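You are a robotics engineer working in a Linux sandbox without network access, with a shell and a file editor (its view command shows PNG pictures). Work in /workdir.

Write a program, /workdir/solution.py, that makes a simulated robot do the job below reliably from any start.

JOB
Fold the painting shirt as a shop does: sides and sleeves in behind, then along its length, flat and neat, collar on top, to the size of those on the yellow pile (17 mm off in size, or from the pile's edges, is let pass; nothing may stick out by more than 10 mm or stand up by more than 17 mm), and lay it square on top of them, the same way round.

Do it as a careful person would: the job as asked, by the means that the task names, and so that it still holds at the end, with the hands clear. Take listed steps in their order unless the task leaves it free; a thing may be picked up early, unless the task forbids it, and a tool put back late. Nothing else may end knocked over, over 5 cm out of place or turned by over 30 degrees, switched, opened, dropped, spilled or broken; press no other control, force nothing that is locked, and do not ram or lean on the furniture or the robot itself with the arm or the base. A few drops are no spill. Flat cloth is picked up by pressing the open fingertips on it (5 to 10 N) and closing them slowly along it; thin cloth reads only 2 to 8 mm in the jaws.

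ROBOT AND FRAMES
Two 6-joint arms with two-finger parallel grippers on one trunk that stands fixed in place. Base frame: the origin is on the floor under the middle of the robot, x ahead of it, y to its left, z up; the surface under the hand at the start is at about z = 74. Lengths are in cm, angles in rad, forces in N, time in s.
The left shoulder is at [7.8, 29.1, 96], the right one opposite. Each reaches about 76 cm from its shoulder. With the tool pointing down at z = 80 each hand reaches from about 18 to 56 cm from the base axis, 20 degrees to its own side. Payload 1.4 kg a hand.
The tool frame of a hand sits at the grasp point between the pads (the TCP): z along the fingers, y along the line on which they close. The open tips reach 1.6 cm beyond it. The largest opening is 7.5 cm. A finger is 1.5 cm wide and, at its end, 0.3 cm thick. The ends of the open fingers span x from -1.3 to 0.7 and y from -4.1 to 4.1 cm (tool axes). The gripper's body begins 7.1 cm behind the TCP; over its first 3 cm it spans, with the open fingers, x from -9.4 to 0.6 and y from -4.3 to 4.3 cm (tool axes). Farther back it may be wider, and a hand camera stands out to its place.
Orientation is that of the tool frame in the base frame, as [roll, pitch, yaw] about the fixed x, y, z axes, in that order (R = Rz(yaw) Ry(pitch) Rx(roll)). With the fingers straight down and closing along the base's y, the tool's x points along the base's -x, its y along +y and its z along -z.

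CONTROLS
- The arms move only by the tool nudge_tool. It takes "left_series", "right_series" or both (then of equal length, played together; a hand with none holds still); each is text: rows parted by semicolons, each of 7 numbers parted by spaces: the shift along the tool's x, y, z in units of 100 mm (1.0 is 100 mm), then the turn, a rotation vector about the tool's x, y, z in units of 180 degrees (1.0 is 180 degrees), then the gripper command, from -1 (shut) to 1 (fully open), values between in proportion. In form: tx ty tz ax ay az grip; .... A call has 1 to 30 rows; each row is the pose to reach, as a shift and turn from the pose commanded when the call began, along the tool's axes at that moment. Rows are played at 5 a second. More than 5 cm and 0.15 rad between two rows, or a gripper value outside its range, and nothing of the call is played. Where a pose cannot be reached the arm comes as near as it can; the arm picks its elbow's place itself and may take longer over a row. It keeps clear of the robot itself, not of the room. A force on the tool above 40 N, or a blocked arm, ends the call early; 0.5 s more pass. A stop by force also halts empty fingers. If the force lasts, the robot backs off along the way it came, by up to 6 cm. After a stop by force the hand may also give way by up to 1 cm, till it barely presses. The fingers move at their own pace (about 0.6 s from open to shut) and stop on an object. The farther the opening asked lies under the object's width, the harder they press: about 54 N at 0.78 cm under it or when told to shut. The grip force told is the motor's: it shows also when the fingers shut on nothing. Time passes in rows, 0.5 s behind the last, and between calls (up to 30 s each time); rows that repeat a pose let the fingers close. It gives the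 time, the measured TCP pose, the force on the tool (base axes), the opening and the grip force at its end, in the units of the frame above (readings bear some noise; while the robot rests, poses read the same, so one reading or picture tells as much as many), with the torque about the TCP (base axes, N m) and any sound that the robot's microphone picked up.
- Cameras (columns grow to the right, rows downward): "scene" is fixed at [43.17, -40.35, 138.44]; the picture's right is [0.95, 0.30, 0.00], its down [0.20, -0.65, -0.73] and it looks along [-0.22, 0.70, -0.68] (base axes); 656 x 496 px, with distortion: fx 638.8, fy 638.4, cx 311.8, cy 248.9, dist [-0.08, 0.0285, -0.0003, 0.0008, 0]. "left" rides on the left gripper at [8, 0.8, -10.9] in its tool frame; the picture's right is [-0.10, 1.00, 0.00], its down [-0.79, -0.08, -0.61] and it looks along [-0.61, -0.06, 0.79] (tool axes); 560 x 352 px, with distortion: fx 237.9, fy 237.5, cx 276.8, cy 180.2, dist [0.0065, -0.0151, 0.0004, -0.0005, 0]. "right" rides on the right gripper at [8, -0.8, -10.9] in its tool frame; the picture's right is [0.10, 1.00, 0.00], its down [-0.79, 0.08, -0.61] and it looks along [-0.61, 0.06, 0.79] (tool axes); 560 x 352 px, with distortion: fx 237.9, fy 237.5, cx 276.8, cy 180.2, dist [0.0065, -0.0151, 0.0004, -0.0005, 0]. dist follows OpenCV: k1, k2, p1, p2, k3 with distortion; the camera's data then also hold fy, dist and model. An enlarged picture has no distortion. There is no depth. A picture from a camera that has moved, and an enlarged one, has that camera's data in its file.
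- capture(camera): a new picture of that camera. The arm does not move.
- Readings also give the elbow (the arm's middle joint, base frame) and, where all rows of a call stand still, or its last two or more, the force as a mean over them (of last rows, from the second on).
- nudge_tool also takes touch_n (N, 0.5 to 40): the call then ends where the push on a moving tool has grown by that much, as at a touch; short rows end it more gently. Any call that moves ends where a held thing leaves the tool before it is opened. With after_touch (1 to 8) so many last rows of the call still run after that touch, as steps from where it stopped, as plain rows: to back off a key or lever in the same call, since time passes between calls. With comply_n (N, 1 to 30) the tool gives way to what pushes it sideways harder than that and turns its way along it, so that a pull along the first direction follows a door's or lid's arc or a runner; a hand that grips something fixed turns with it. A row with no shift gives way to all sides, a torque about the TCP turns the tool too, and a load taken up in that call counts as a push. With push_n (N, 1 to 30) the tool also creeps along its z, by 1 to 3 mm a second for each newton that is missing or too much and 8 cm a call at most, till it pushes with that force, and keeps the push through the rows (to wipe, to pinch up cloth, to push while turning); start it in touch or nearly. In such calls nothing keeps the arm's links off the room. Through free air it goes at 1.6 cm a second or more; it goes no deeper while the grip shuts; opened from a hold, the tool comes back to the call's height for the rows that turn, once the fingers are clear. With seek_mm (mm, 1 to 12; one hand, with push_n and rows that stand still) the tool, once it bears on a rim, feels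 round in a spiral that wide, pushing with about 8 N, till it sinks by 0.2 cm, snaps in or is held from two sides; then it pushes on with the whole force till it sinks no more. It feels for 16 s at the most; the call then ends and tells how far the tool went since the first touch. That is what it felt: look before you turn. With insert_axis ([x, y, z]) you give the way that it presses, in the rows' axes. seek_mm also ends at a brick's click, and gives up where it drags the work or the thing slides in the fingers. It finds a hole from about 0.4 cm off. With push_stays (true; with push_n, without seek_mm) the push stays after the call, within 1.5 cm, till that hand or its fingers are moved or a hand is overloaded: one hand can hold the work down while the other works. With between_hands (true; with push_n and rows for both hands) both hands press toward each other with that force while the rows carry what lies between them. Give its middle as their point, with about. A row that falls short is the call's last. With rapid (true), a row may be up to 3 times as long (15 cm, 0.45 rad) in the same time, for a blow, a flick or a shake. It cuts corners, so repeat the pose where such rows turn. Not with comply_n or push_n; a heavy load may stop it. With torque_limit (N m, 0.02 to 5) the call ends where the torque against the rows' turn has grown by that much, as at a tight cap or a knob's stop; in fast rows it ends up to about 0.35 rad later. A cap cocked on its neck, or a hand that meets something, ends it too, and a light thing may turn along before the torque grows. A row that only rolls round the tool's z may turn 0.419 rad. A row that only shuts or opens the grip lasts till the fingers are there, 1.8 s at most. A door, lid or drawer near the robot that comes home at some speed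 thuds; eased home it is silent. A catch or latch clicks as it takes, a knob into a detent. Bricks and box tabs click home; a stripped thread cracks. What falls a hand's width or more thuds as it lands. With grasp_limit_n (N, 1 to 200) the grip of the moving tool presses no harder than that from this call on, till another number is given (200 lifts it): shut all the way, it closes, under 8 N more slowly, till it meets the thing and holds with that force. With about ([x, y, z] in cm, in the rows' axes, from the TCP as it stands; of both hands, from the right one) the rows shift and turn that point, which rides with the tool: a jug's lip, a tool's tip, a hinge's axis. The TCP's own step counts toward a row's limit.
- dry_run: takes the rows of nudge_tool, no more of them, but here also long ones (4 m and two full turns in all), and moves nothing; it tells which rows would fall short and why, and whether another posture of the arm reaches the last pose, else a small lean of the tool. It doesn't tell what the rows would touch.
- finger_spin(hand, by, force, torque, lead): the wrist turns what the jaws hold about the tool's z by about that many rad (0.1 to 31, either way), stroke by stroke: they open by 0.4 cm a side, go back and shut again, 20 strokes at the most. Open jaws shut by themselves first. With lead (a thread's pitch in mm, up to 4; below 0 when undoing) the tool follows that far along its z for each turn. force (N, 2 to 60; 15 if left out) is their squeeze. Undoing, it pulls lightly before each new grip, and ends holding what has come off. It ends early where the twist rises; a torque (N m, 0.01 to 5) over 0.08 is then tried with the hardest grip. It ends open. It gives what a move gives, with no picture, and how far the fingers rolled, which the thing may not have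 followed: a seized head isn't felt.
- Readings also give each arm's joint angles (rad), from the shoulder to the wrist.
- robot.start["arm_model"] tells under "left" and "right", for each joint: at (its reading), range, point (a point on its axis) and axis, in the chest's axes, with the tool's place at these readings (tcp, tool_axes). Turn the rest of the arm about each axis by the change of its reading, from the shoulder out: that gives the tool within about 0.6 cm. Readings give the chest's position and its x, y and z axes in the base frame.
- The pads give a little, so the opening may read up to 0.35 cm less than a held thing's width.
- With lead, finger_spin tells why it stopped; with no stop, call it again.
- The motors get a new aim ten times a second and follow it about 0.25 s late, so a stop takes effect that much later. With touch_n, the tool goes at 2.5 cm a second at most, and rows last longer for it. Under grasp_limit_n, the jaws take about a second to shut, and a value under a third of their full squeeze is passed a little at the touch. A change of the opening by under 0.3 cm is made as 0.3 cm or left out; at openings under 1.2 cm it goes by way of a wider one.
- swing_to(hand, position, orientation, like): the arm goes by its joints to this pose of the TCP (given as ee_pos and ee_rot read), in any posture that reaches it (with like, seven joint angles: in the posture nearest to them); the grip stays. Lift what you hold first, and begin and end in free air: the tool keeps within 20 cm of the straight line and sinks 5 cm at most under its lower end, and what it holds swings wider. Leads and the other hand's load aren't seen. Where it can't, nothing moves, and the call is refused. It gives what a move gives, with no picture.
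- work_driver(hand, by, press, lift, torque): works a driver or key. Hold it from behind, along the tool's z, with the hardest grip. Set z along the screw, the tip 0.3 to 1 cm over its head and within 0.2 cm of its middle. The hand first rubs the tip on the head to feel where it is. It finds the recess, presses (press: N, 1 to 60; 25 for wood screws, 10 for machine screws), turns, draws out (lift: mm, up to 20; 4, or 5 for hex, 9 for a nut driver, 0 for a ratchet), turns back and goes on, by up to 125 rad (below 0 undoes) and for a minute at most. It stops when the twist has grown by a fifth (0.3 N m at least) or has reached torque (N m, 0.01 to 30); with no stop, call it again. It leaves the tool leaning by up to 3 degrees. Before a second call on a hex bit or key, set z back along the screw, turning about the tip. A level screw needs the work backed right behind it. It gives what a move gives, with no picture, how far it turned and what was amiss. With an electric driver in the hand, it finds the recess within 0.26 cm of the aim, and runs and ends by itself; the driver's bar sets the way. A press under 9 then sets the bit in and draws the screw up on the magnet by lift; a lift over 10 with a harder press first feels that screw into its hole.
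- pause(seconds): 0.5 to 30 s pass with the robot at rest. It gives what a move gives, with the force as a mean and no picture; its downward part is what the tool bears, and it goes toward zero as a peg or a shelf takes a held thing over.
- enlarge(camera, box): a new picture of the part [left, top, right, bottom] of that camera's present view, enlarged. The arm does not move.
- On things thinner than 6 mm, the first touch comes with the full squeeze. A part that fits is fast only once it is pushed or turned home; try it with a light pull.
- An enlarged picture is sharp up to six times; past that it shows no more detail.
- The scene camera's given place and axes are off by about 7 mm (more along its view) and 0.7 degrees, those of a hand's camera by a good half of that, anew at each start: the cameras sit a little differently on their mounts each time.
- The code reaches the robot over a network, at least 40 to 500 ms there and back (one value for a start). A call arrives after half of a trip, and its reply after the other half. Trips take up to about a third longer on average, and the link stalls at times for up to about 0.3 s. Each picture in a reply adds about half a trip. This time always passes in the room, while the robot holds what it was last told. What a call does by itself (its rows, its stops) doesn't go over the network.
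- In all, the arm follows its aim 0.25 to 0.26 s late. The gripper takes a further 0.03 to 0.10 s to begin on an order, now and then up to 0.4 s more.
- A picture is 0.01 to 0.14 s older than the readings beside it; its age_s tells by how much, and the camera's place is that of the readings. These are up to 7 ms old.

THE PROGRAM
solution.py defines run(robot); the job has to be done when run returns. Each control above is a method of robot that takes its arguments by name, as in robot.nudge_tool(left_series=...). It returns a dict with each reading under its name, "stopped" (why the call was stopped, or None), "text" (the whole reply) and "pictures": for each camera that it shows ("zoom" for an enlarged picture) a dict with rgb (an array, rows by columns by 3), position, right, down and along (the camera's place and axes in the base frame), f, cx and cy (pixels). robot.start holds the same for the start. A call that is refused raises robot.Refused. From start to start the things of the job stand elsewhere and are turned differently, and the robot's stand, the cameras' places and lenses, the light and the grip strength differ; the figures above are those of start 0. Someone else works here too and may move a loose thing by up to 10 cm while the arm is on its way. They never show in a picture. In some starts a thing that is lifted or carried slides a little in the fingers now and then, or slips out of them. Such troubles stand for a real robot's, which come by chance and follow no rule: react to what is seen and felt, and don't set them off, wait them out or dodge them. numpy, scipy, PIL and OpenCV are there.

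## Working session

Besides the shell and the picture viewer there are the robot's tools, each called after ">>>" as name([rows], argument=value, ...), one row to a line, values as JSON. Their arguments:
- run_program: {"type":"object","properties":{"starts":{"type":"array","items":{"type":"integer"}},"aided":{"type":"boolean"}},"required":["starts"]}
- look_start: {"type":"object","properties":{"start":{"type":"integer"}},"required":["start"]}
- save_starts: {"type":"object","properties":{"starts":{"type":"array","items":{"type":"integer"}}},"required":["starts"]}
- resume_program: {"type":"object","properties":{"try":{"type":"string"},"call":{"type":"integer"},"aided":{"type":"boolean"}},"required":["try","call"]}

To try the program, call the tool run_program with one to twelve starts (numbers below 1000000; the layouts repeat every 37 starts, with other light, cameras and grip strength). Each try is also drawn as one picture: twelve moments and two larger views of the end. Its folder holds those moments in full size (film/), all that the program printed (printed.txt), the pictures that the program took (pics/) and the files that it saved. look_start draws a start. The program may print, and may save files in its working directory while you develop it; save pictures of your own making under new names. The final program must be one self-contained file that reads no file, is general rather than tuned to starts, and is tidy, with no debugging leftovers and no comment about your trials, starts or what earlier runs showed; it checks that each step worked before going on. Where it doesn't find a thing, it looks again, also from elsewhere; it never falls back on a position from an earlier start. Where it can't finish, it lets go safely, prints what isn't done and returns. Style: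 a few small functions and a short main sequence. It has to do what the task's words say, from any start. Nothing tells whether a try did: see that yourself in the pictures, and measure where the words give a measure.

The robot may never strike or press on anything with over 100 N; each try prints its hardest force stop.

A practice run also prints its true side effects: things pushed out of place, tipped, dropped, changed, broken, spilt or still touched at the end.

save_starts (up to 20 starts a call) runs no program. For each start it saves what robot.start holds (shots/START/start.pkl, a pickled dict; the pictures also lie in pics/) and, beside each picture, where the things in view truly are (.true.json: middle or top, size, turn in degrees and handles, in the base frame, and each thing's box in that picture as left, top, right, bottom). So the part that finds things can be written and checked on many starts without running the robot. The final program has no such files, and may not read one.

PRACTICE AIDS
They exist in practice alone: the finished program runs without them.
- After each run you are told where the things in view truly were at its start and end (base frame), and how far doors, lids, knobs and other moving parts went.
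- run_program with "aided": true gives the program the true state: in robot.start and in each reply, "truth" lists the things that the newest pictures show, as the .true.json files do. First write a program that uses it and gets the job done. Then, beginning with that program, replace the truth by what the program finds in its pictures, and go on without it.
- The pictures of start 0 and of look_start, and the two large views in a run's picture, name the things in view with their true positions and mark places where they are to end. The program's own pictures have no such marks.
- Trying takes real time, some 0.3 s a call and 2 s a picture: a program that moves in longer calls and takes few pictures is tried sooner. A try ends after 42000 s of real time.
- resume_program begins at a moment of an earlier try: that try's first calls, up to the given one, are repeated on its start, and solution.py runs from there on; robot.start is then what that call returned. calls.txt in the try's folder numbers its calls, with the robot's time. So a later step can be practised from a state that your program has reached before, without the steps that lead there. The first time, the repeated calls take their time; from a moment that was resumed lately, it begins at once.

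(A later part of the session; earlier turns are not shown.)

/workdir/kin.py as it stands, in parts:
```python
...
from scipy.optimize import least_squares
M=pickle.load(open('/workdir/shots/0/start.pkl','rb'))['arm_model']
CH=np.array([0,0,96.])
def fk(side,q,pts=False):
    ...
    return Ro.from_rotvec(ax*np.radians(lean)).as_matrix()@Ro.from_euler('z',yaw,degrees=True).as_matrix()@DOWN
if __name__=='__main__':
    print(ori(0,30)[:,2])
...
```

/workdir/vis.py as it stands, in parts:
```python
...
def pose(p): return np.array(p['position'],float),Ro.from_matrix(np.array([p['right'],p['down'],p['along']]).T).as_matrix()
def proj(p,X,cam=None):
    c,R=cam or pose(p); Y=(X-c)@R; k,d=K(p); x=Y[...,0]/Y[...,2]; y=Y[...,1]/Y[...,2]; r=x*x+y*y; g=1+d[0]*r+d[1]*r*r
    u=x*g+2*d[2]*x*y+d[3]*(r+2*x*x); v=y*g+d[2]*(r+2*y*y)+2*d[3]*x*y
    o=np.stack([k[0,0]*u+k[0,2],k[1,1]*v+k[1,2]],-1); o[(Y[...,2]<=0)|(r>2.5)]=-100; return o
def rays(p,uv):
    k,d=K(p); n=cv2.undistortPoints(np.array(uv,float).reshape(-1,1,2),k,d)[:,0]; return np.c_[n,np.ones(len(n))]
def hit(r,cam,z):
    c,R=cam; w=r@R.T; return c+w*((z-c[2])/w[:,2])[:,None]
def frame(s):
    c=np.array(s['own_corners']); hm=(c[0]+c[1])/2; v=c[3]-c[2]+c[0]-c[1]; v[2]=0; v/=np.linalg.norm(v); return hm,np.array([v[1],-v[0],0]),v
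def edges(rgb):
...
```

View /workdir/pics/m.png

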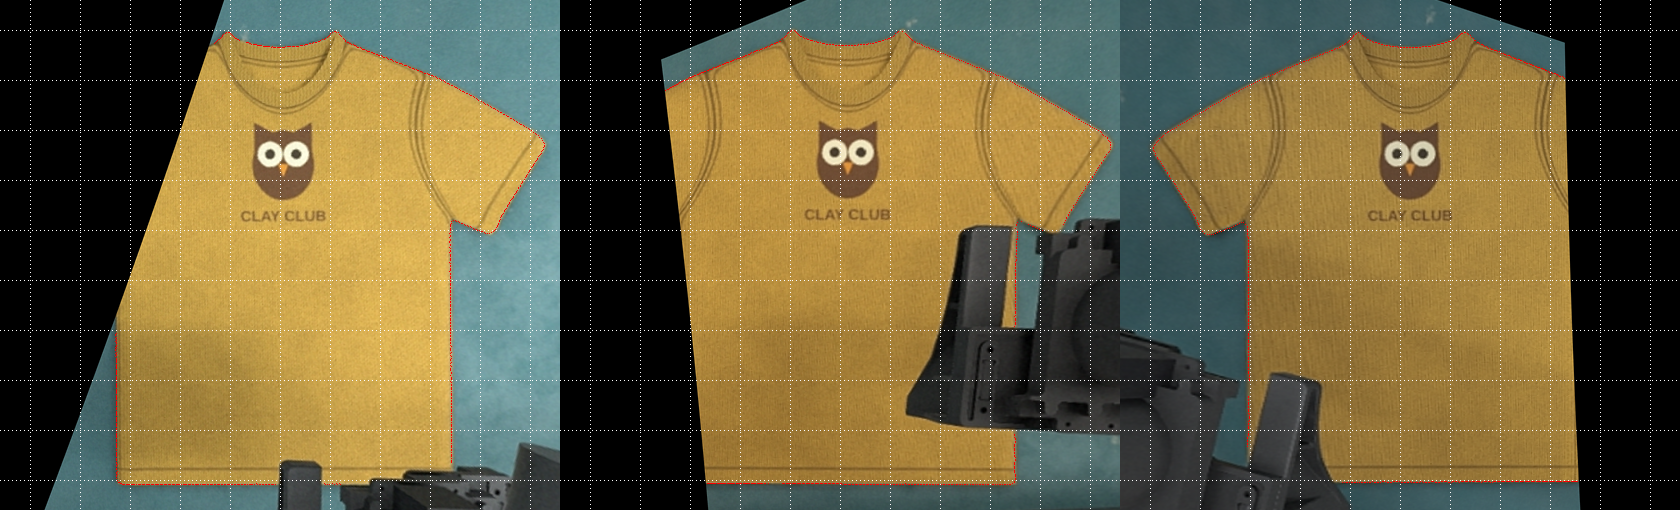

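```bash
cd /workdir; cat > t2.py <<'E'
from vis import *
import kin,sys
np.set_printoptions(precision=2,suppress=True,linewidth=170)
H=np.array([(0,0),(0,16.65),(26.4,16.65),(24.8,20.7),(33.9,26.1),(41,14.5),(44.2,6.4),(45.2,5.4),(44,3.5),(43.5,0)],float)
def full(H): return np.r_[H[1:],(H[1:-1]*[1,-1])[::-1]]
def sd(P,V):
    A=V; D=np.roll(V,-1,0)-V; t=np.clip(((P[:,None]-A)*D).sum(2)/(D*D).sum(1),0,1); W=P[:,None]-A-t[...,None]*D; d=np.linalg.norm(W,axis=2); k=d.argmin(1); i=np.arange(len(P))
    return d[i,k]*np.sign(W[i,k,1]*D[k,0]-W[i,k,0]*D[k,1])
def load(run):
    st,out=pickle.load(open(f'{run}/cal.pkl','rb')); s=st['truth'][0]; o,u,v=frame(s); D=[]
    for h,r,p in out[1:]:
        ry=rays(p,edges(p['rgb'])); E=hit(ry,pose(p),74.25)-o; d=sd(np.c_[E@u,E@v],full(H)); ry=ry[abs(d)<7][::3]
        D.append((h,r,p,ry))
    return st,(o,u,v),D
def res(ry,cam,F,V):
    X=hit(ry,cam,74.25); E=X-F[0]; return sd(np.c_[E@F[1],E@F[2]],V)*238/np.linalg.norm(X-cam[0],axis=1)
if __name__=='__main__':
  for run in ['runs/005_start10','runs/005_start20','runs/005_start25','runs/005_start31']:
    st,F,D=load(run); kin.M=st['arm_model']
    for side in ('left','right'):
        DD=[d for d in D if d[0]==side]
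        if run.endswith('10'):
          for h,r,p,ry in DD:
            c,R=pose(p); tcp=np.array(r[h+'_ee_pos']); Rt=Ro.from_euler('xyz',r[h+'_ee_rot']).as_matrix()
            def f(x):
                dR=Ro.from_rotvec(np.radians(x[3:])).as_matrix(); return np.r_[res(ry,(tcp+x[:3]+dR@(c-tcp),dR@R),F,full(H)),x*.2]
            s=least_squares(f,np.zeros(6),loss='soft_l1')
            print(h,len(ry),'rms %.2f'%np.std(s.fun),'dtcp',s.x[:3],'drot',s.x[3:],'tool',Rt.T@s.x[:3],Rt.T@s.x[3:],np.array(r[h+'_joint angles']),kin.fk(h,r[h+'_joint angles'])[0]-tcp)
        def cam(d,x):
            h,r,p,ry=d; q=np.array(r[h+'_joint angles']); p0,R0=kin.fk(h,q); p1,R1=kin.fk(h,q+np.radians(np.insert(x[:6],2,0))); c,R=pose(p)
            return p1+R1@(R0.T@(c-p0)+x[6:9]),R1@Ro.from_rotvec(np.radians(x[9:12])).as_matrix()@R0.T@R
        s=least_squares(lambda x:np.concatenate([res(d[3][::2],cam(d,x),F,full(H)) for d in DD]+[x[:6]*.5,x[6:]*3]),np.zeros(12),loss='soft_l1')
        print(run,side,'joint model mad %.2f'%np.median(abs(s.fun)),s.x)
E
time python3 t2.py
```

```text
left 154 rms 0.42 dtcp [ 0.27 -0.25  0.45] drot [ 1.96 -0.5   2.11] tool [-0.06  0.52 -0.25] [ 0.65  2.61 -1.14] [ 0.24 -0.1   0.    1.37  1.47  1.4  -1.9 ] [-0.05  0.01 -0.04]
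left 174 rms 0.43 dtcp [ 0.08 -1.08  0.37] drot [ 2.09 -1.34 -0.31] tool [-0.56  0.97 -0.22] [0.6  2.16 1.12] [ 0.73  0.09  0.    1.25  1.48  1.73 -1.74] [-0.01 -0.01 -0.01]
left 188 rms 1.46 dtcp [ 0.44 -0.33  0.4 ] drot [ 2.81 -0.37  0.87] tool [ 0.03  0.68 -0.02] [1.5  2.48 0.64] [ 0.53 -0.33  0.    2.45  0.43  1.5  -1.71] [ 0.04 -0.03  0.05]
left 174 rms 0.30 dtcp [ 0.59 -0.99  1.02] drot [ 1.35 -2.57 -0.07] tool [-0.78  1.26 -0.42] [-2.07  1.68  1.13] [ 0.92 -0.38  0.    1.66  1.4   1.88 -1.02] [-0.01 -0.02 -0.03]
left 221 rms 0.62 dtcp [ 0.49  0.42 -0.07] drot [ 3.13 -1.11  0.56] tool [ 0.17  0.62 -0.01] [-2.45  2.31  0.1 ] [ 0.19  0.25  0.    1.26  1.47  1.31 -0.91] [-0.04 -0.03  0.02]
left 217 rms 0.30 dtcp [ 0.44 -0.57  0.66] drot [ 2.33 -1.42 -0.01] tool [-0.61  0.67 -0.37] [-1.37  2.1   1.08] [ 0.89 -0.19  0.    1.83  1.16  1.85 -0.74] [ 0.01 -0.05  0.01]
left 218 rms 0.88 dtcp [ 0.38  0.54 -0.42] drot [ 3.5  -0.59  0.73] tool [0.22 0.74 0.15] [-3.09  1.9  -0.02] [ 0.19  0.35  0.    1.77  0.81  1.1  -0.53] [ 0.02 -0.   -0.01]
left 163 rms 0.66 dtcp [-0.53  0.14 -1.62] drot [ 2.88 -1.53 -1.97] tool [-0.6   1.35  0.86] [-2.37 -1.58  2.52] [-0.28  0.61  0.    1.67  1.15  0.69  0.41] [-0.01 -0.02 -0.06]
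left 243 rms 0.86 dtcp [ 0.57 -0.08 -0.04] drot [ 1.93 -1.63 -0.69] tool [-0.56 -0.13  0.07] [-1.72 -1.87  0.62] [0.64 1.04 0.   0.66 1.46 1.7  0.73] [ 0.02 -0.   -0.  ]
left 184 rms 0.42 dtcp [-0.41  0.77 -0.98] drot [ 3.32 -1.18 -1.57] tool [-1.1   0.46  0.55] [-0.02 -3.52  1.58] [0.07 0.65 0.   1.09 1.49 1.08 1.5 ] [0.01 0.03 0.02]
left 183 rms 0.37 dtcp [-0.41  0.18 -0.82] drot [2.41 0.45 0.5 ] tool [-0.5   0.65  0.45] [-0.54 -2.44 -0.  ] [ 0.05 -0.17  0.    2.23  0.73  1.03  1.63] [ 0.07  0.03 -0.01]
left 160 rms 0.41 dtcp [ 0.21  0.62 -0.98] drot [ 2.17 -0.5   0.25] tool [-1.07 -0.28  0.41] [ 0.86 -1.95  0.68] [-0.24 -0.06  0.    1.84  1.22  0.86  1.64] [ 0.01  0.04 -0.01]
left 201 rms 0.60 dtcp [-0.31 -0.02 -0.99] drot [1.69 2.6  0.81] tool [-0.7   0.54  0.54] [-1.26 -2.34 -1.8 ] [-0.14  0.11  0.    2.54  0.17  0.74  1.67] [ 0.04 -0.01 -0.01]
left 173 rms 0.42 dtcp [ 0.33  0.55 -0.08] drot [ 0.8  -1.78  0.02] tool [-0.63 -0.14  0.04] [ 1.44 -1.25  0.38] [0.61 0.37 0.   1.1  1.46 1.53 1.89] [ 0.01 -0.03  0.03]
left 161 rms 0.39 dtcp [-0.87  0.46 -1.19] drot [1.96 0.35 0.67] tool [-1.43  0.53  0.24] [ 0.98 -1.85  0.2 ] [-0.35 -0.58  0.    1.91  1.49  0.88  1.92] [ 0.01 -0.02 -0.03]
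left 164 rms 0.34 dtcp [-0.31  0.31 -0.29] drot [ 1.47 -1.2   0.08] tool [-0.37  0.34  0.14] [ 1.11 -1.47  0.47] [0.42 0.24 0.   1.17 1.48 1.35 2.  ] [ 0.    0.03 -0.02]
runs/005_start10 left joint model mad 1.64 [ 1.   -0.56  3.11 -3.29  2.71  0.39 -0.45  0.34 -0.81 -0.1   0.42  0.02]
right 169 rms 0.39 dtcp [-0.4   0.92 -0.25] drot [ 1.74 -2.   -2.81] tool [-0.86 -0.45  0.34] [2.03 2.09 2.54] [ 0.65  0.02  0.    1.16  1.47  1.56 -1.96] [-0.02 -0.    0.01]
right 231 rms 0.67 dtcp [-0.33  0.76 -0.79] drot [ 0.54 -3.36 -0.92] tool [-0.62 -0.56  0.78] [1.93 2.79 0.94] [ 0.82  1.12  0.    0.54  1.5   1.57 -1.87] [0.05 0.01 0.02]
right 178 rms 0.41 dtcp [ 0.37  0.65 -0.8 ] drot [-0.68 -2.22 -1.28] tool [-0.16 -0.46  0.98] [1.65 2.01 0.52] [ 0.48  0.55  0.    0.9   1.48  1.35 -1.66] [ 0.   -0.03 -0.06]
right 187 rms 0.31 dtcp [-0.79  1.81 -1.06] drot [ 0.57 -2.15 -0.35] tool [-2.12 -0.57  0.45] [1.66 1.34 0.71] [ 1.21  0.54  0.    1.    1.47  2.06 -1.21] [ 0.01 -0.01 -0.  ]
right 149 rms 0.35 dtcp [0.12 0.99 0.13] drot [-0.62 -2.04 -1.74] tool [-0.96  0.15  0.26] [2.65 0.5  0.56] [ 0.63 -0.47  0.    2.07  0.99  1.55 -0.69] [0.01 0.01 0.01]
right 174 rms 0.90 dtcp [-0.41  1.18 -0.49] drot [-2.45 -2.87 -2.3 ] tool [-0.19  0.79  1.06] [ 4.21 -1.24  0.5 ] [ 0.24  0.58  0.    1.26  1.21  1.01 -0.44] [-0.01 -0.02  0.02]
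right 163 rms 0.54 dtcp [0.03 1.48 0.05] drot [ 0.02 -1.2  -1.76] tool [-1.18  0.67  0.59] [ 1.91 -0.22  0.91] [ 0.71 -0.37  0.    2.39  0.48  1.53 -0.41] [ 0.    0.   -0.02]
right 215 rms 0.95 dtcp [ 0.22  0.78 -1.32] drot [-1.38 -2.38 -1.4 ] tool [-0.46 -0.14  1.47] [ 1.73 -2.55  0.08] [0.27 0.96 0.   0.77 1.43 0.96 0.08] [-0.01  0.    0.  ]
right 158 rms 4.07 dtcp [ 0.16  0.91 -1.62] drot [-1.92 -0.2   0.3 ] tool [-0.88 -0.52  1.55] [ 1.64 -1.05 -0.05] [-0.07  0.92  0.    1.35  1.27  0.57  0.28] [-0.01  0.01  0.03]
right 161 rms 0.68 dtcp [ 0.05  0.71 -0.63] drot [-1.24 -0.91 -1.12] tool [ 0.1  -0.06  0.94] [ 0.34 -1.86 -0.16] [ 0.01 -0.04  0.    2.24  0.66  0.74  0.74] [-0.    0.   -0.01]
right 186 rms 0.79 dtcp [ 0.12  0.86 -1.41] drot [-1.57 -1.86  0.02] tool [-0.31  0.41  1.58] [-0.74 -2.2  -0.73] [0.27 1.02 0.   0.83 1.38 0.91 1.36] [-0.01 -0.   -0.01]
right 213 rms 0.84 dtcp [-0.07  0.92 -1.24] drot [-0.44 -2.02  0.04] tool [0.21 0.27 1.51] [-1.49 -1.15 -0.85] [0.39 0.93 0.   0.73 1.47 1.09 1.58] [-0.04 -0.02 -0.01]
right 227 rms 7.63 dtcp [ 0.08  0.13 -1.57] drot [-1.97 -1.06 -0.29] tool [-0.94  0.35  1.22] [-1.38 -1.74 -0.43] [-0.01  0.56  0.    1.18  1.48  0.81  1.73] [-0.05  0.05 -0.02]
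right 236 rms 7.46 dtcp [ 0.07  0.32 -0.96] drot [-0.49 -0.42 -1.06] tool [-0.37 -0.12  0.94] [-0.91 -0.71  0.46] [0.21 0.03 0.   2.05 0.72 0.93 1.8 ] [-0.02  0.01 -0.01]
right 217 rms 0.55 dtcp [ 0.23  0.28 -1.05] drot [-1.51 -0.38 -0.58] tool [-0.72  0.11  0.83] [-1.1  -1.08 -0.63] [-0.38 -0.38  0.    2.57  0.75  0.54  1.86] [0.01 0.01 0.02]
right 246 rms 0.41 dtcp [-0.16  0.53 -1.27] drot [-0.73 -1.56 -0.53] tool [-0.6   0.15  1.24] [-1.6  -0.37 -0.76] [0.08 0.69 0.   1.39 1.12 0.71 1.87] [ 0.01  0.05 -0.01]
runs/005_start10 right joint model mad 1.44 [ 0.92  0.36  1.27 -3.42  1.41  1.31 -0.07  0.14  0.17  0.07  0.06  0.21]
runs/005_start20 left joint model mad 0.85 [-0.13  0.03  1.09 -1.7  -0.34 -2.47 -0.25 -0.06 -0.2  -0.94  0.13  0.42]
runs/005_start20 right joint model mad 0.86 [-1.9   0.99  0.08  1.84 -1.6   1.43  0.87  0.68 -0.08  0.69  0.03  0.06]
runs/005_start25 left joint model mad 1.30 [-1.54 -0.58  0.11  3.34 -0.53 -0.07 -0.25 -0.51  0.84 -1.3   0.5   0.16]
runs/005_start25 right joint model mad 0.74 [-0.97  0.23  0.65 -0.1  -1.42 -2.29 -0.21  0.91  0.19  0.59 -0.03 -0.07]
runs/005_start31 left joint model mad 1.23 [-0.36 -0.8   1.58  0.25  1.6   0.02 -0.26 -0.37  0.11 -0.5   0.41  0.24]
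runs/005_start31 right joint model mad 1.08 [ 0.13  0.39  0.71 -1.94  0.29 -0.99  0.36  0.15 -0.41  0.21 -0.23  0.06]
real	0m10.269s
user	0m16.845s
sys	0m0.236s
```

```bash
cd /workdir; cat > t3.py <<'E'
import os; os.environ['OMP_NUM_THREADS']='1'; os.environ['OPENBLAS_NUM_THREADS']='1'
from t2 import *
IDX=[0,1,3,4,5,6]
def rot(w): return cv2.Rodrigues(np.array(w,float))[0]
def chain(m,q):
    R=np.eye(3); t=np.zeros(3); P=[];A=[]
    for i in IDX:
        a=np.array(m['axis'][i]); p=np.array(m['point'][i]); P.append(R@p+t+kin.CH); A.append(R@a)
        r=rot(a*(q[i]-m['at'][i])); t=R@(p-r@p)+t; R=R@r
    return R@np.array(m['tcp'])+t+kin.CH, R@np.array(m['tool_axes']).T,np.array(P),np.array(A)
def grav(m,q):
    p,R,P,A=chain(m,q)
    com=[(P[1],.1),((P[1]+P[2])/2,1.47),((P[2]+P[3])/2,.98),((P[3]+P[4])/2,.47),(P[5],.40),(p-8*R[:,2],.7)]
    return np.array([sum(A[j]@np.cross(c-P[j],[0,0,-9.81*ms])/100 for c,ms in com[j:]) for j in range(6)])
for run in ['runs/005_start10','runs/005_start20','runs/005_start25','runs/005_start31']:
    st,F,D=load(run)
    for side in ('left','right'):
        m=st['arm_model'][side]; DD=[]
        for h,r,p,ry in D:
            if h!=side: continue
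            q=np.array(r[h+'_joint angles']); p0,R0,_,_=chain(m,q); c,R=pose(p)
            DD.append((q,R0.T@(c-p0),R0.T@R,grav(m,q),ry[::2],(np.array(r['cmd'][2])-q)[IDX]))
        if run.endswith('10') and side=='left': print(np.array([d[3] for d in DD]))
        for name,feat in (('flex',lambda d:[d[3]/[1,5,5,1.5,1,1]]),('lash',lambda d:[np.tanh(d[3]/.1)]),('flex+lash',lambda d:[d[3]/[1,5,5,1.5,1,1],np.tanh(d[3]/.1)]),('+lin',lambda d:[d[3]/[1,5,5,1.5,1,1],np.tanh(d[3]/.1),(d[0]-[0,.5,0,1.3,1.2,1.57,0])[IDX]]),('+dir',lambda d:[d[3]/[1,5,5,1.5,1,1],np.tanh(d[3]/.1),np.tanh(d[5]/.003)])):
            Fs=[np.array([np.ones(6)]+feat(d)) for d in DD]; n=Fs[0].size
            def f(x):
                o=[]
                for d,ft in zip(DD,Fs):
                    p1,R1,_,_=chain(m,d[0]+np.radians(np.insert((ft*x[6:].reshape(-1,6)).sum(0),2,0)))
                    o.append(res(d[4],(p1+R1@(d[1]+x[:3]),R1@rot(np.radians(x[3:6]))@d[2]),F,full(H)))
                return np.concatenate(o+[x[:6]*3,x[6:]*1])
            s=least_squares(f,np.zeros(6+n),loss='soft_l1',max_nfev=25)
            print(run[-2:],side,'%-10s mad %.2f'%(name,np.median(abs(s.fun))),*s.x.reshape(-1,6).round(1))
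E
time python3 t3.py
```

```text
[[ 0.    4.33  5.22  0.85 -0.15  0.13]
 [ 0.    6.    5.2   0.65 -0.39  0.09]
 [ 0.    3.19  5.91  1.06 -0.21  0.17]
 [ 0.    1.89  5.04  0.65 -0.42  0.16]
 [ 0.    7.16  5.05  0.18 -0.04 -0.01]
 [ 0.    3.86  5.44  0.41 -0.37  0.13]
 [ 0.    7.94  5.03  0.18  0.19 -0.08]
 [ 0.    8.87  3.98 -0.56  0.61 -0.17]
 [ 0.   12.24  4.91 -0.16  0.11  0.03]
 [ 0.   10.15  5.03 -0.05  0.61  0.02]
 [ 0.    4.12  5.54  0.6   0.6  -0.1 ]
 [ 0.    4.9   5.39  0.3   0.7  -0.03]
 [ 0.    4.84  3.94  0.51  0.7  -0.07]
 [ 0.    8.44  5.34  0.54  0.31 -0.06]
 [ 0.    0.49  5.13  0.61  0.65 -0.03]
 [ 0.    7.36  5.31  0.61  0.42 -0.04]]
10 left flex       mad 1.40 [-0.   0.3 -0.4 -0.3  0.5 -0.2] [ 0.5  0.8  3.4 -2.1  2.1 -0.3] [-0.  -0.5 -2.1  1.5  1.4  2.5]
10 left lash       mad 1.24 [-0.3  0.2 -0.7 -0.4  0.5 -0. ] [ 0.8 -0.2  1.1 -2.8  2.4  0.2] [ 0.  -0.2  1.1  0.4  0.4 -0.1]
10 left flex+lash  mad 1.27 [-0.1  0.  -0.5 -0.5  0.7 -0. ] [ 0.6  0.4  1.7 -2.2  2.2  0.1] [-0.  -0.5 -2.   1.9  0.1 24.8] [ 0.   0.4  1.7 -0.2  0.6 -3.7]
10 left +lin       mad 0.91 [-0.1  0.3  0.5 -0.3  0.7 -0.1] [-0.   0.2  0.5 -0.   2.4 -0.1] [ 0.  -0.6 -1.3  1.7  0.  19.6] [-0.   0.2  0.5 -0.   0.5 -2.3] [ 1.9  1.4  0.8 -0.4  0.  -0.2]
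10 left +dir       mad 1.01 [-0.6  0.5  0.3  0.6  0.5 -0.3] [ 1.1 -0.9  1.1 -0.9  3.   1.1] [ 0.   0.6 -1.8  1.4 -2.  18.3] [ 0.  -0.9  1.1  0.3  0.9 -3. ] [ 0.6  0.4  0.3 -0.4 -0.5 -1.3]
10 right flex       mad 0.99 [-0.3  0.3  0.3  0.4  0.8  0.3] [ 1.1 -3.1  0.3 -4.   1.5  1.8] [ 0.   0.9  2.2  2.3  1.1 -5.8]
10 right lash       mad 1.42 [ 0.1  0.1  0.2  0.1 -0.   0.5] [ 1.   0.3  0.4 -3.3  1.4  1.1] [ 0.   0.3  0.4  0.3  0.1 -0.4]
10 right flex+lash  mad 0.99 [-0.2  0.2  0.3  0.2  0.7  0.6] [ 1.2 -1.4 -0.3 -3.9  1.5  1.5] [-0.   0.9  2.7  1.7  1.3 -8.1] [-0.  -1.4 -0.3  0.3 -0.   0.3]
10 right +lin       mad 0.94 [-0.2  0.2  0.4  0.3  0.7  0.4] [ 1.  -1.  -0.1 -4.1  1.4  1.5] [-0.   0.2  2.7  1.5  0.4 -6.1] [-0.  -1.  -0.1  0.2  0.1 -0. ] [ 0.2  0.8 -0.2 -0.2 -0.5  0.1]
10 right +dir       mad 0.73 [-0.4  0.2  0.8  0.4  0.8  0.2] [ 0.6 -1.9  0.1 -3.4  0.9  2.6] [-0.   1.1  2.3  1.4  2.3 -3.8] [-0.  -1.9  0.1  0.2 -0.3 -0.3] [ 0.  -0.3 -0.3 -0.3 -0.3 -1.2]
20 left flex       mad 0.59 [-0.2  0.1  0.2 -0.8  0.3  0.2] [ 0.  -1.   0.9 -1.6 -0.2 -2.4] [-0.   0.3  0.   1.6  0.6  0.7]
20 left lash       mad 0.65 [-0.1  0.1 -0.  -0.7 -0.1  0.1] [-0.1  0.2  0.3 -1.5 -0.3 -2.7] [-0.   0.2  0.3  0.3 -0.1  0.4]
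20 left flex+lash  mad 0.60 [-0.2  0.1  0.1 -0.8  0.3  0.2] [-0.  -0.5  0.5 -1.7 -0.2 -2.5] [-0.   0.3  0.   1.3  0.5  1. ] [-0.  -0.5  0.5  0.1  0.  -0. ]
20 left +lin       mad 0.51 [-0.2  0.1  0.5 -0.7  0.7  0.1] [-0.3 -0.6 -0.1 -0.8 -0.  -2.6] [0.  0.3 0.2 1.7 2.1 0.6] [-0.  -0.6 -0.1  0.1 -0.1  0.3] [0.8 0.8 0.8 0.4 1.  0. ]
20 left +dir       mad 0.41 [-0.4  0.1  0.3 -0.6  0.3  0.2] [ 0.1 -0.6  0.4 -1.1  0.1 -2. ] [ 0.   0.5 -0.3  0.6 -0.6 -0. ] [ 0.  -0.6  0.4  0.4  0.3 -0.1] [ 0.1 -0.1  0.1 -0.1 -0.3 -0.5]
20 right flex       mad 0.90 [ 0.8  0.7 -0.1  0.7  0.2  0.1] [-1.9  0.9  0.5  1.9 -1.6  1.4] [ 0.  -0.  -0.5  0.6  0.  -1.3]
20 right lash       mad 0.94 [ 0.8  0.6 -0.2  0.6  0.1  0.2] [-1.8  0.5 -0.1  1.8 -1.5  1.3] [ 0.   0.5 -0.1  0.2 -0.  -0.3]
20 right flex+lash  mad 0.89 [ 0.8  0.6 -0.1  0.7  0.2  0.2] [-1.8  0.5  0.1  1.9 -1.6  1.4] [-0.  -0.  -0.4  0.4  0.3  0.9] [ 0.   0.5  0.1  0.2 -0.1 -0.4]
20 right +lin       mad 0.77 [0.6 0.5 0.1 0.4 0.4 0.3] [-2.   1.5 -1.1  3.2 -1.7  1. ] [-0.  -1.   0.5  0.4 -0.4  1.2] [-0.   1.5 -1.1  0.1 -0.  -0.4] [-0.   2.6  1.1  0.7 -0.6 -0.1]
20 right +dir       mad 0.71 [0.8 0.5 0.  0.6 0.  0.1] [-1.8  0.7 -1.   2.8 -1.5  1.8] [-0.   0.   0.7 -0.2  0.4 -0.3] [-0.   0.7 -1.   0.2 -0.2 -0.1] [-0.   0.4  0.4  0.  -0.1 -0.4]
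25 left flex       mad 0.97 [ 0.4 -0.1  0.5 -0.9 -0.4 -0. ] [-1.3  3.3 -2.2  4.  -0.3 -0.2] [-0.  -0.8 -0.2  0.1 -0.8 -2.6]
25 left lash       mad 1.16 [-0.  -0.4  0.8 -1.3  0.3  0. ] [-1.6  0.1 -0.4  3.4 -0.5 -0.1] [-0.   0.  -0.4  0.4  0.  -0.8]
25 left flex+lash  mad 0.98 [ 0.3 -0.2  0.5 -1.  -0.3  0. ] [-1.3  1.6 -1.1  3.9 -0.3 -0.1] [ 0.  -0.8 -0.2  0.2 -1.   3.3] [ 0.   1.6 -1.1  0.   0.2 -1.1]
25 left +lin       mad 0.84 [-0.1 -0.3  1.3 -1.   0.3  0. ] [-1.6  3.5 -3.7  6.4 -0.1 -0.3] [ 0.  -2.1  2.2 -0.1 -0.4  0.4] [ 0.   2.3 -3.7  0.2  0.1 -0.6] [ 1.   3.9  1.8  0.8 -0.1 -0.5]
25 left +dir       mad 0.76 [ 0.  -0.2  0.8 -1.   0.1  0. ] [-1.2  0.9 -1.2  4.8 -0.1  0.7] [ 0.  -0.3 -0.4  0.4 -0.7 -0.2] [ 0.   1.1 -1.2  0.   0.1 -0.6] [ 0.1 -0.1 -0.1 -0.3 -0.1 -0.9]
25 right flex       mad 0.66 [-0.1  0.9  0.3  0.6  0.  -0.1] [-0.9 -0.1  0.1  0.2 -1.3 -2.1] [ 0.   0.1  0.   1.   0.3 -0.6]
25 right lash       mad 0.73 [-0.1  0.9  0.2  0.5 -0.1 -0.1] [-0.8  0.2  0.   0.  -1.3 -2.2] [ 0.   0.2  0.   0.3  0.1 -0.1]
25 right flex+lash  mad 0.64 [-0.1  0.9  0.4  0.6  0.1  0. ] [-0.9 -0.1 -0.   0.2 -1.5 -2.1] [-0.   0.2  0.   0.6  1.1  4.3] [-0.  -0.1 -0.   0.3 -0.2 -0.8]
25 right +lin       mad 0.63 [-0.2  0.9  0.5  0.6  0.2 -0. ] [-1.  -0.6 -0.5  0.9 -1.7 -2.2] [0.  0.8 0.3 0.5 0.5 3.2] [ 0.  -0.6 -0.5  0.2 -0.2 -0.7] [ 0.  -0.4  0.6  0.4 -0.7 -0. ]
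25 right +dir       mad 0.51 [-0.2  0.9  0.4  0.7  0.2 -0.2] [-1.  -0.1 -0.   0.4 -1.6 -1.7] [0.  0.2 0.1 0.6 1.  4.1] [ 0.  -0.1 -0.   0.3 -0.2 -0.9] [-0.1 -0.   0.1 -0.  -0.2 -0.3]
31 left flex       mad 1.17 [ 0.3 -0.2 -0.1 -0.4  0.1  0.1] [-0.2  1.6 -0.5  0.9  1.6 -0.1] [ 0.  -0.5  0.1  0.7  0.2  2.2]
31 left lash       mad 1.11 [-0.1 -0.3  0.1 -0.5  0.4  0.1] [-0.3 -0.2  0.4  0.5  1.7 -0.2] [ 0.  -0.2  0.4  0.4  0.1  0.2]
31 left flex+lash  mad 0.99 [ 0.2 -0.3 -0.2 -0.5  0.3  0.1] [-0.1  0.7 -0.3  0.9  1.8  0. ] [ 0.  -0.4  0.1  0.7 -0.6  4.4] [-0.   0.7 -0.3  0.1  0.4 -0.5]
31 left +lin       mad 0.95 [ 0.1 -0.2  0.4 -0.4  0.3  0.1] [-0.6 -0.2 -0.6  2.   1.8 -0.3] [ 0.   0.5 -0.3  0.6 -0.5  4.8] [-0.  -0.2 -0.6  0.1  0.3 -0.2] [ 1.1 -0.2  1.2  0.8  0.2 -0.1]
31 left +dir       mad 0.74 [ 0.1 -0.1 -0.  -0.3  0.1  0.1] [-0.1  0.5 -0.5  1.4  1.9  0.5] [-0.   0.  -0.1  0.2 -1.6  3.4] [-0.   0.5 -0.5  0.4  0.5 -0.6] [-0.1 -0.2  0.2 -0.  -0.2 -0.8]
31 right flex       mad 0.77 [ 0.3  0.1 -0.4  0.3 -0.1  0. ] [ 0.2 -0.9  1.9 -2.5  0.4 -0.6] [-0.   0.3 -0.5  1.3 -0.1 -1. ]
31 right lash       mad 0.79 [ 0.5  0.  -0.5  0.1 -0.3  0.1] [ 0.3  0.4  0.1 -1.9  0.4 -0.9] [ 0.   0.4  0.1  0.3 -0.  -0.1]
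31 right flex+lash  mad 0.70 [ 0.3  0.1 -0.5  0.1 -0.   0.1] [ 0.3 -0.3  0.5 -2.4  0.5 -0.7] [ 0.   0.3  0.1  0.8 -0.2 -0.3] [ 0.  -0.3  0.5  0.2  0.1 -0.2]
31 right +lin       mad 0.64 [ 0.3  0.  -0.4  0.1  0.   0.1] [ 0.2 -0.4  0.3 -2.2  0.3 -0.8] [ 0.   0.5  0.3  0.8 -0.4 -0.3] [-0.  -0.4  0.3  0.2  0.1 -0.2] [ 0.1  0.1  0.5  0.5 -0.3  0.1]
31 right +dir       mad 0.61 [ 0.1  0.  -0.4  0.1  0.  -0. ] [ 0.1 -0.3  0.9 -2.2  0.3 -0.4] [-0.   0.3 -0.6  0.8 -0.1  0.4] [ 0.  -0.3  0.9  0.1  0.  -0.5] [-0.1  0.   0.1 -0.1 -0.2 -0.6]
real	0m55.814s
user	0m55.516s
sys	0m0.280s
```

```bash
cd /workdir; cat > t4.py <<'E'
from vis import *
np.set_printoptions(precision=2,suppress=True,linewidth=170)
for h in ('left','right'):
    O=[]
    for i in range(37):
        d=pickle.load(open(f'shots/{i}/start.pkl','rb')); p=d['pictures'][h]
        tcp=np.array(d[h+'_ee_pos']); Rt=Ro.from_euler('xyz',d[h+'_ee_rot']).as_matrix(); c,R=pose(p); c=Rt.T@(c-tcp); R=Rt.T@R
        f=cv2.GaussianBlur(p['rgb'].astype(np.float32),(0,0),.7); sat=f.max(2)-f.min(2)
        o=[]
        for s in (-1,1):
            u,v=proj(p,np.array([[0,s*3.9,1.6]]),(c,R))[0].astype(int)
            w=sat[v-30:v+45,u-30:u+30]; m=w<np.median(w[:10])*.5; lab,n=ndi.label(m); k=np.bincount(lab[-1][lab[-1]>0]).argmax(); y,x=np.nonzero(lab==k); top=y<=y.min()+2
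            uv=np.array([x[top].mean()+u-30,y.min()+v-30-.5]); r=R@rays(p,[uv])[0]; o+= [*uv,*(c+r*(1.6-c[2])/r[2])[:2]]
        O.append(o+list(c))
    O=np.array(O); print(h,np.median(O,0),1.48*np.median(abs(O-np.median(O,0)),0)); print(O[:6])
a=cv2.imread('shots/7/pics/000_scene.png')[100:330,20:280]; b=cv2.imread('shots/26/pics/000_scene.png')[60:290,50:330]
cv2.imwrite('pics/m.png',cv2.resize(cv2.convertScaleAbs(np.hstack([a,b]),alpha=1.8),None,fx=2.5,fy=2.5,interpolation=cv2.INTER_CUBIC))
E
python3 t4.py
```

```text
left [211.25 157.5    0.54  -4.05 341.19 143.5    0.74   3.92   8.     0.78 -10.92] [4.44 4.44 0.27 0.26 7.13 7.4  0.44 0.4  0.01 0.02 0.02]
[[212.6  153.5    0.8   -3.88 338.4  143.5    0.74   3.75   7.99   0.77 -10.93]
 [211.25 158.5    0.41  -4.07 359.5  122.5    1.94   4.84   7.98   0.76 -10.92]
 [218.   154.5    0.71  -3.55 331.5  123.5    2.09   3.29   8.02   0.78 -10.9 ]
 [209.5  150.5    1.01  -3.96 340.71 139.5    0.99   3.92   8.01   0.79 -10.93]
 [209.29 158.5    0.48  -4.17 339.   123.5    2.05   3.69   7.99   0.79 -10.89]
 [207.5  166.5   -0.09  -4.42 335.25 154.5    0.02   3.62   8.     0.79 -10.94]]
right [213.55 144.5    0.64  -3.93 341.   156.5    0.59   3.84   8.04  -0.84 -10.97] [4.06 5.92 0.3  0.26 4.16 2.96 0.29 0.26 0.02 0.02 0.02]
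[[215.   150.5    0.28  -3.84 341.71 161.5    0.26   4.04   8.05  -0.83 -10.97]
 [213.6  145.5    0.57  -3.93 335.79 157.5    0.45   3.59   8.04  -0.84 -10.98]
 [210.29 147.5    0.47  -4.13 340.   158.5    0.47   3.86   8.05  -0.86 -10.96]
 [215.4  123.5    2.04  -3.73 341.83 155.5    0.66   3.92   8.02  -0.86 -10.97]
 [185.5  125.5    1.78  -5.45 341.81 154.5    0.78   3.85   8.05  -0.85 -10.95]
 [215.59 148.5    0.44  -3.8  343.71 160.5    0.34   4.15   8.03  -0.83 -10.97]]
```

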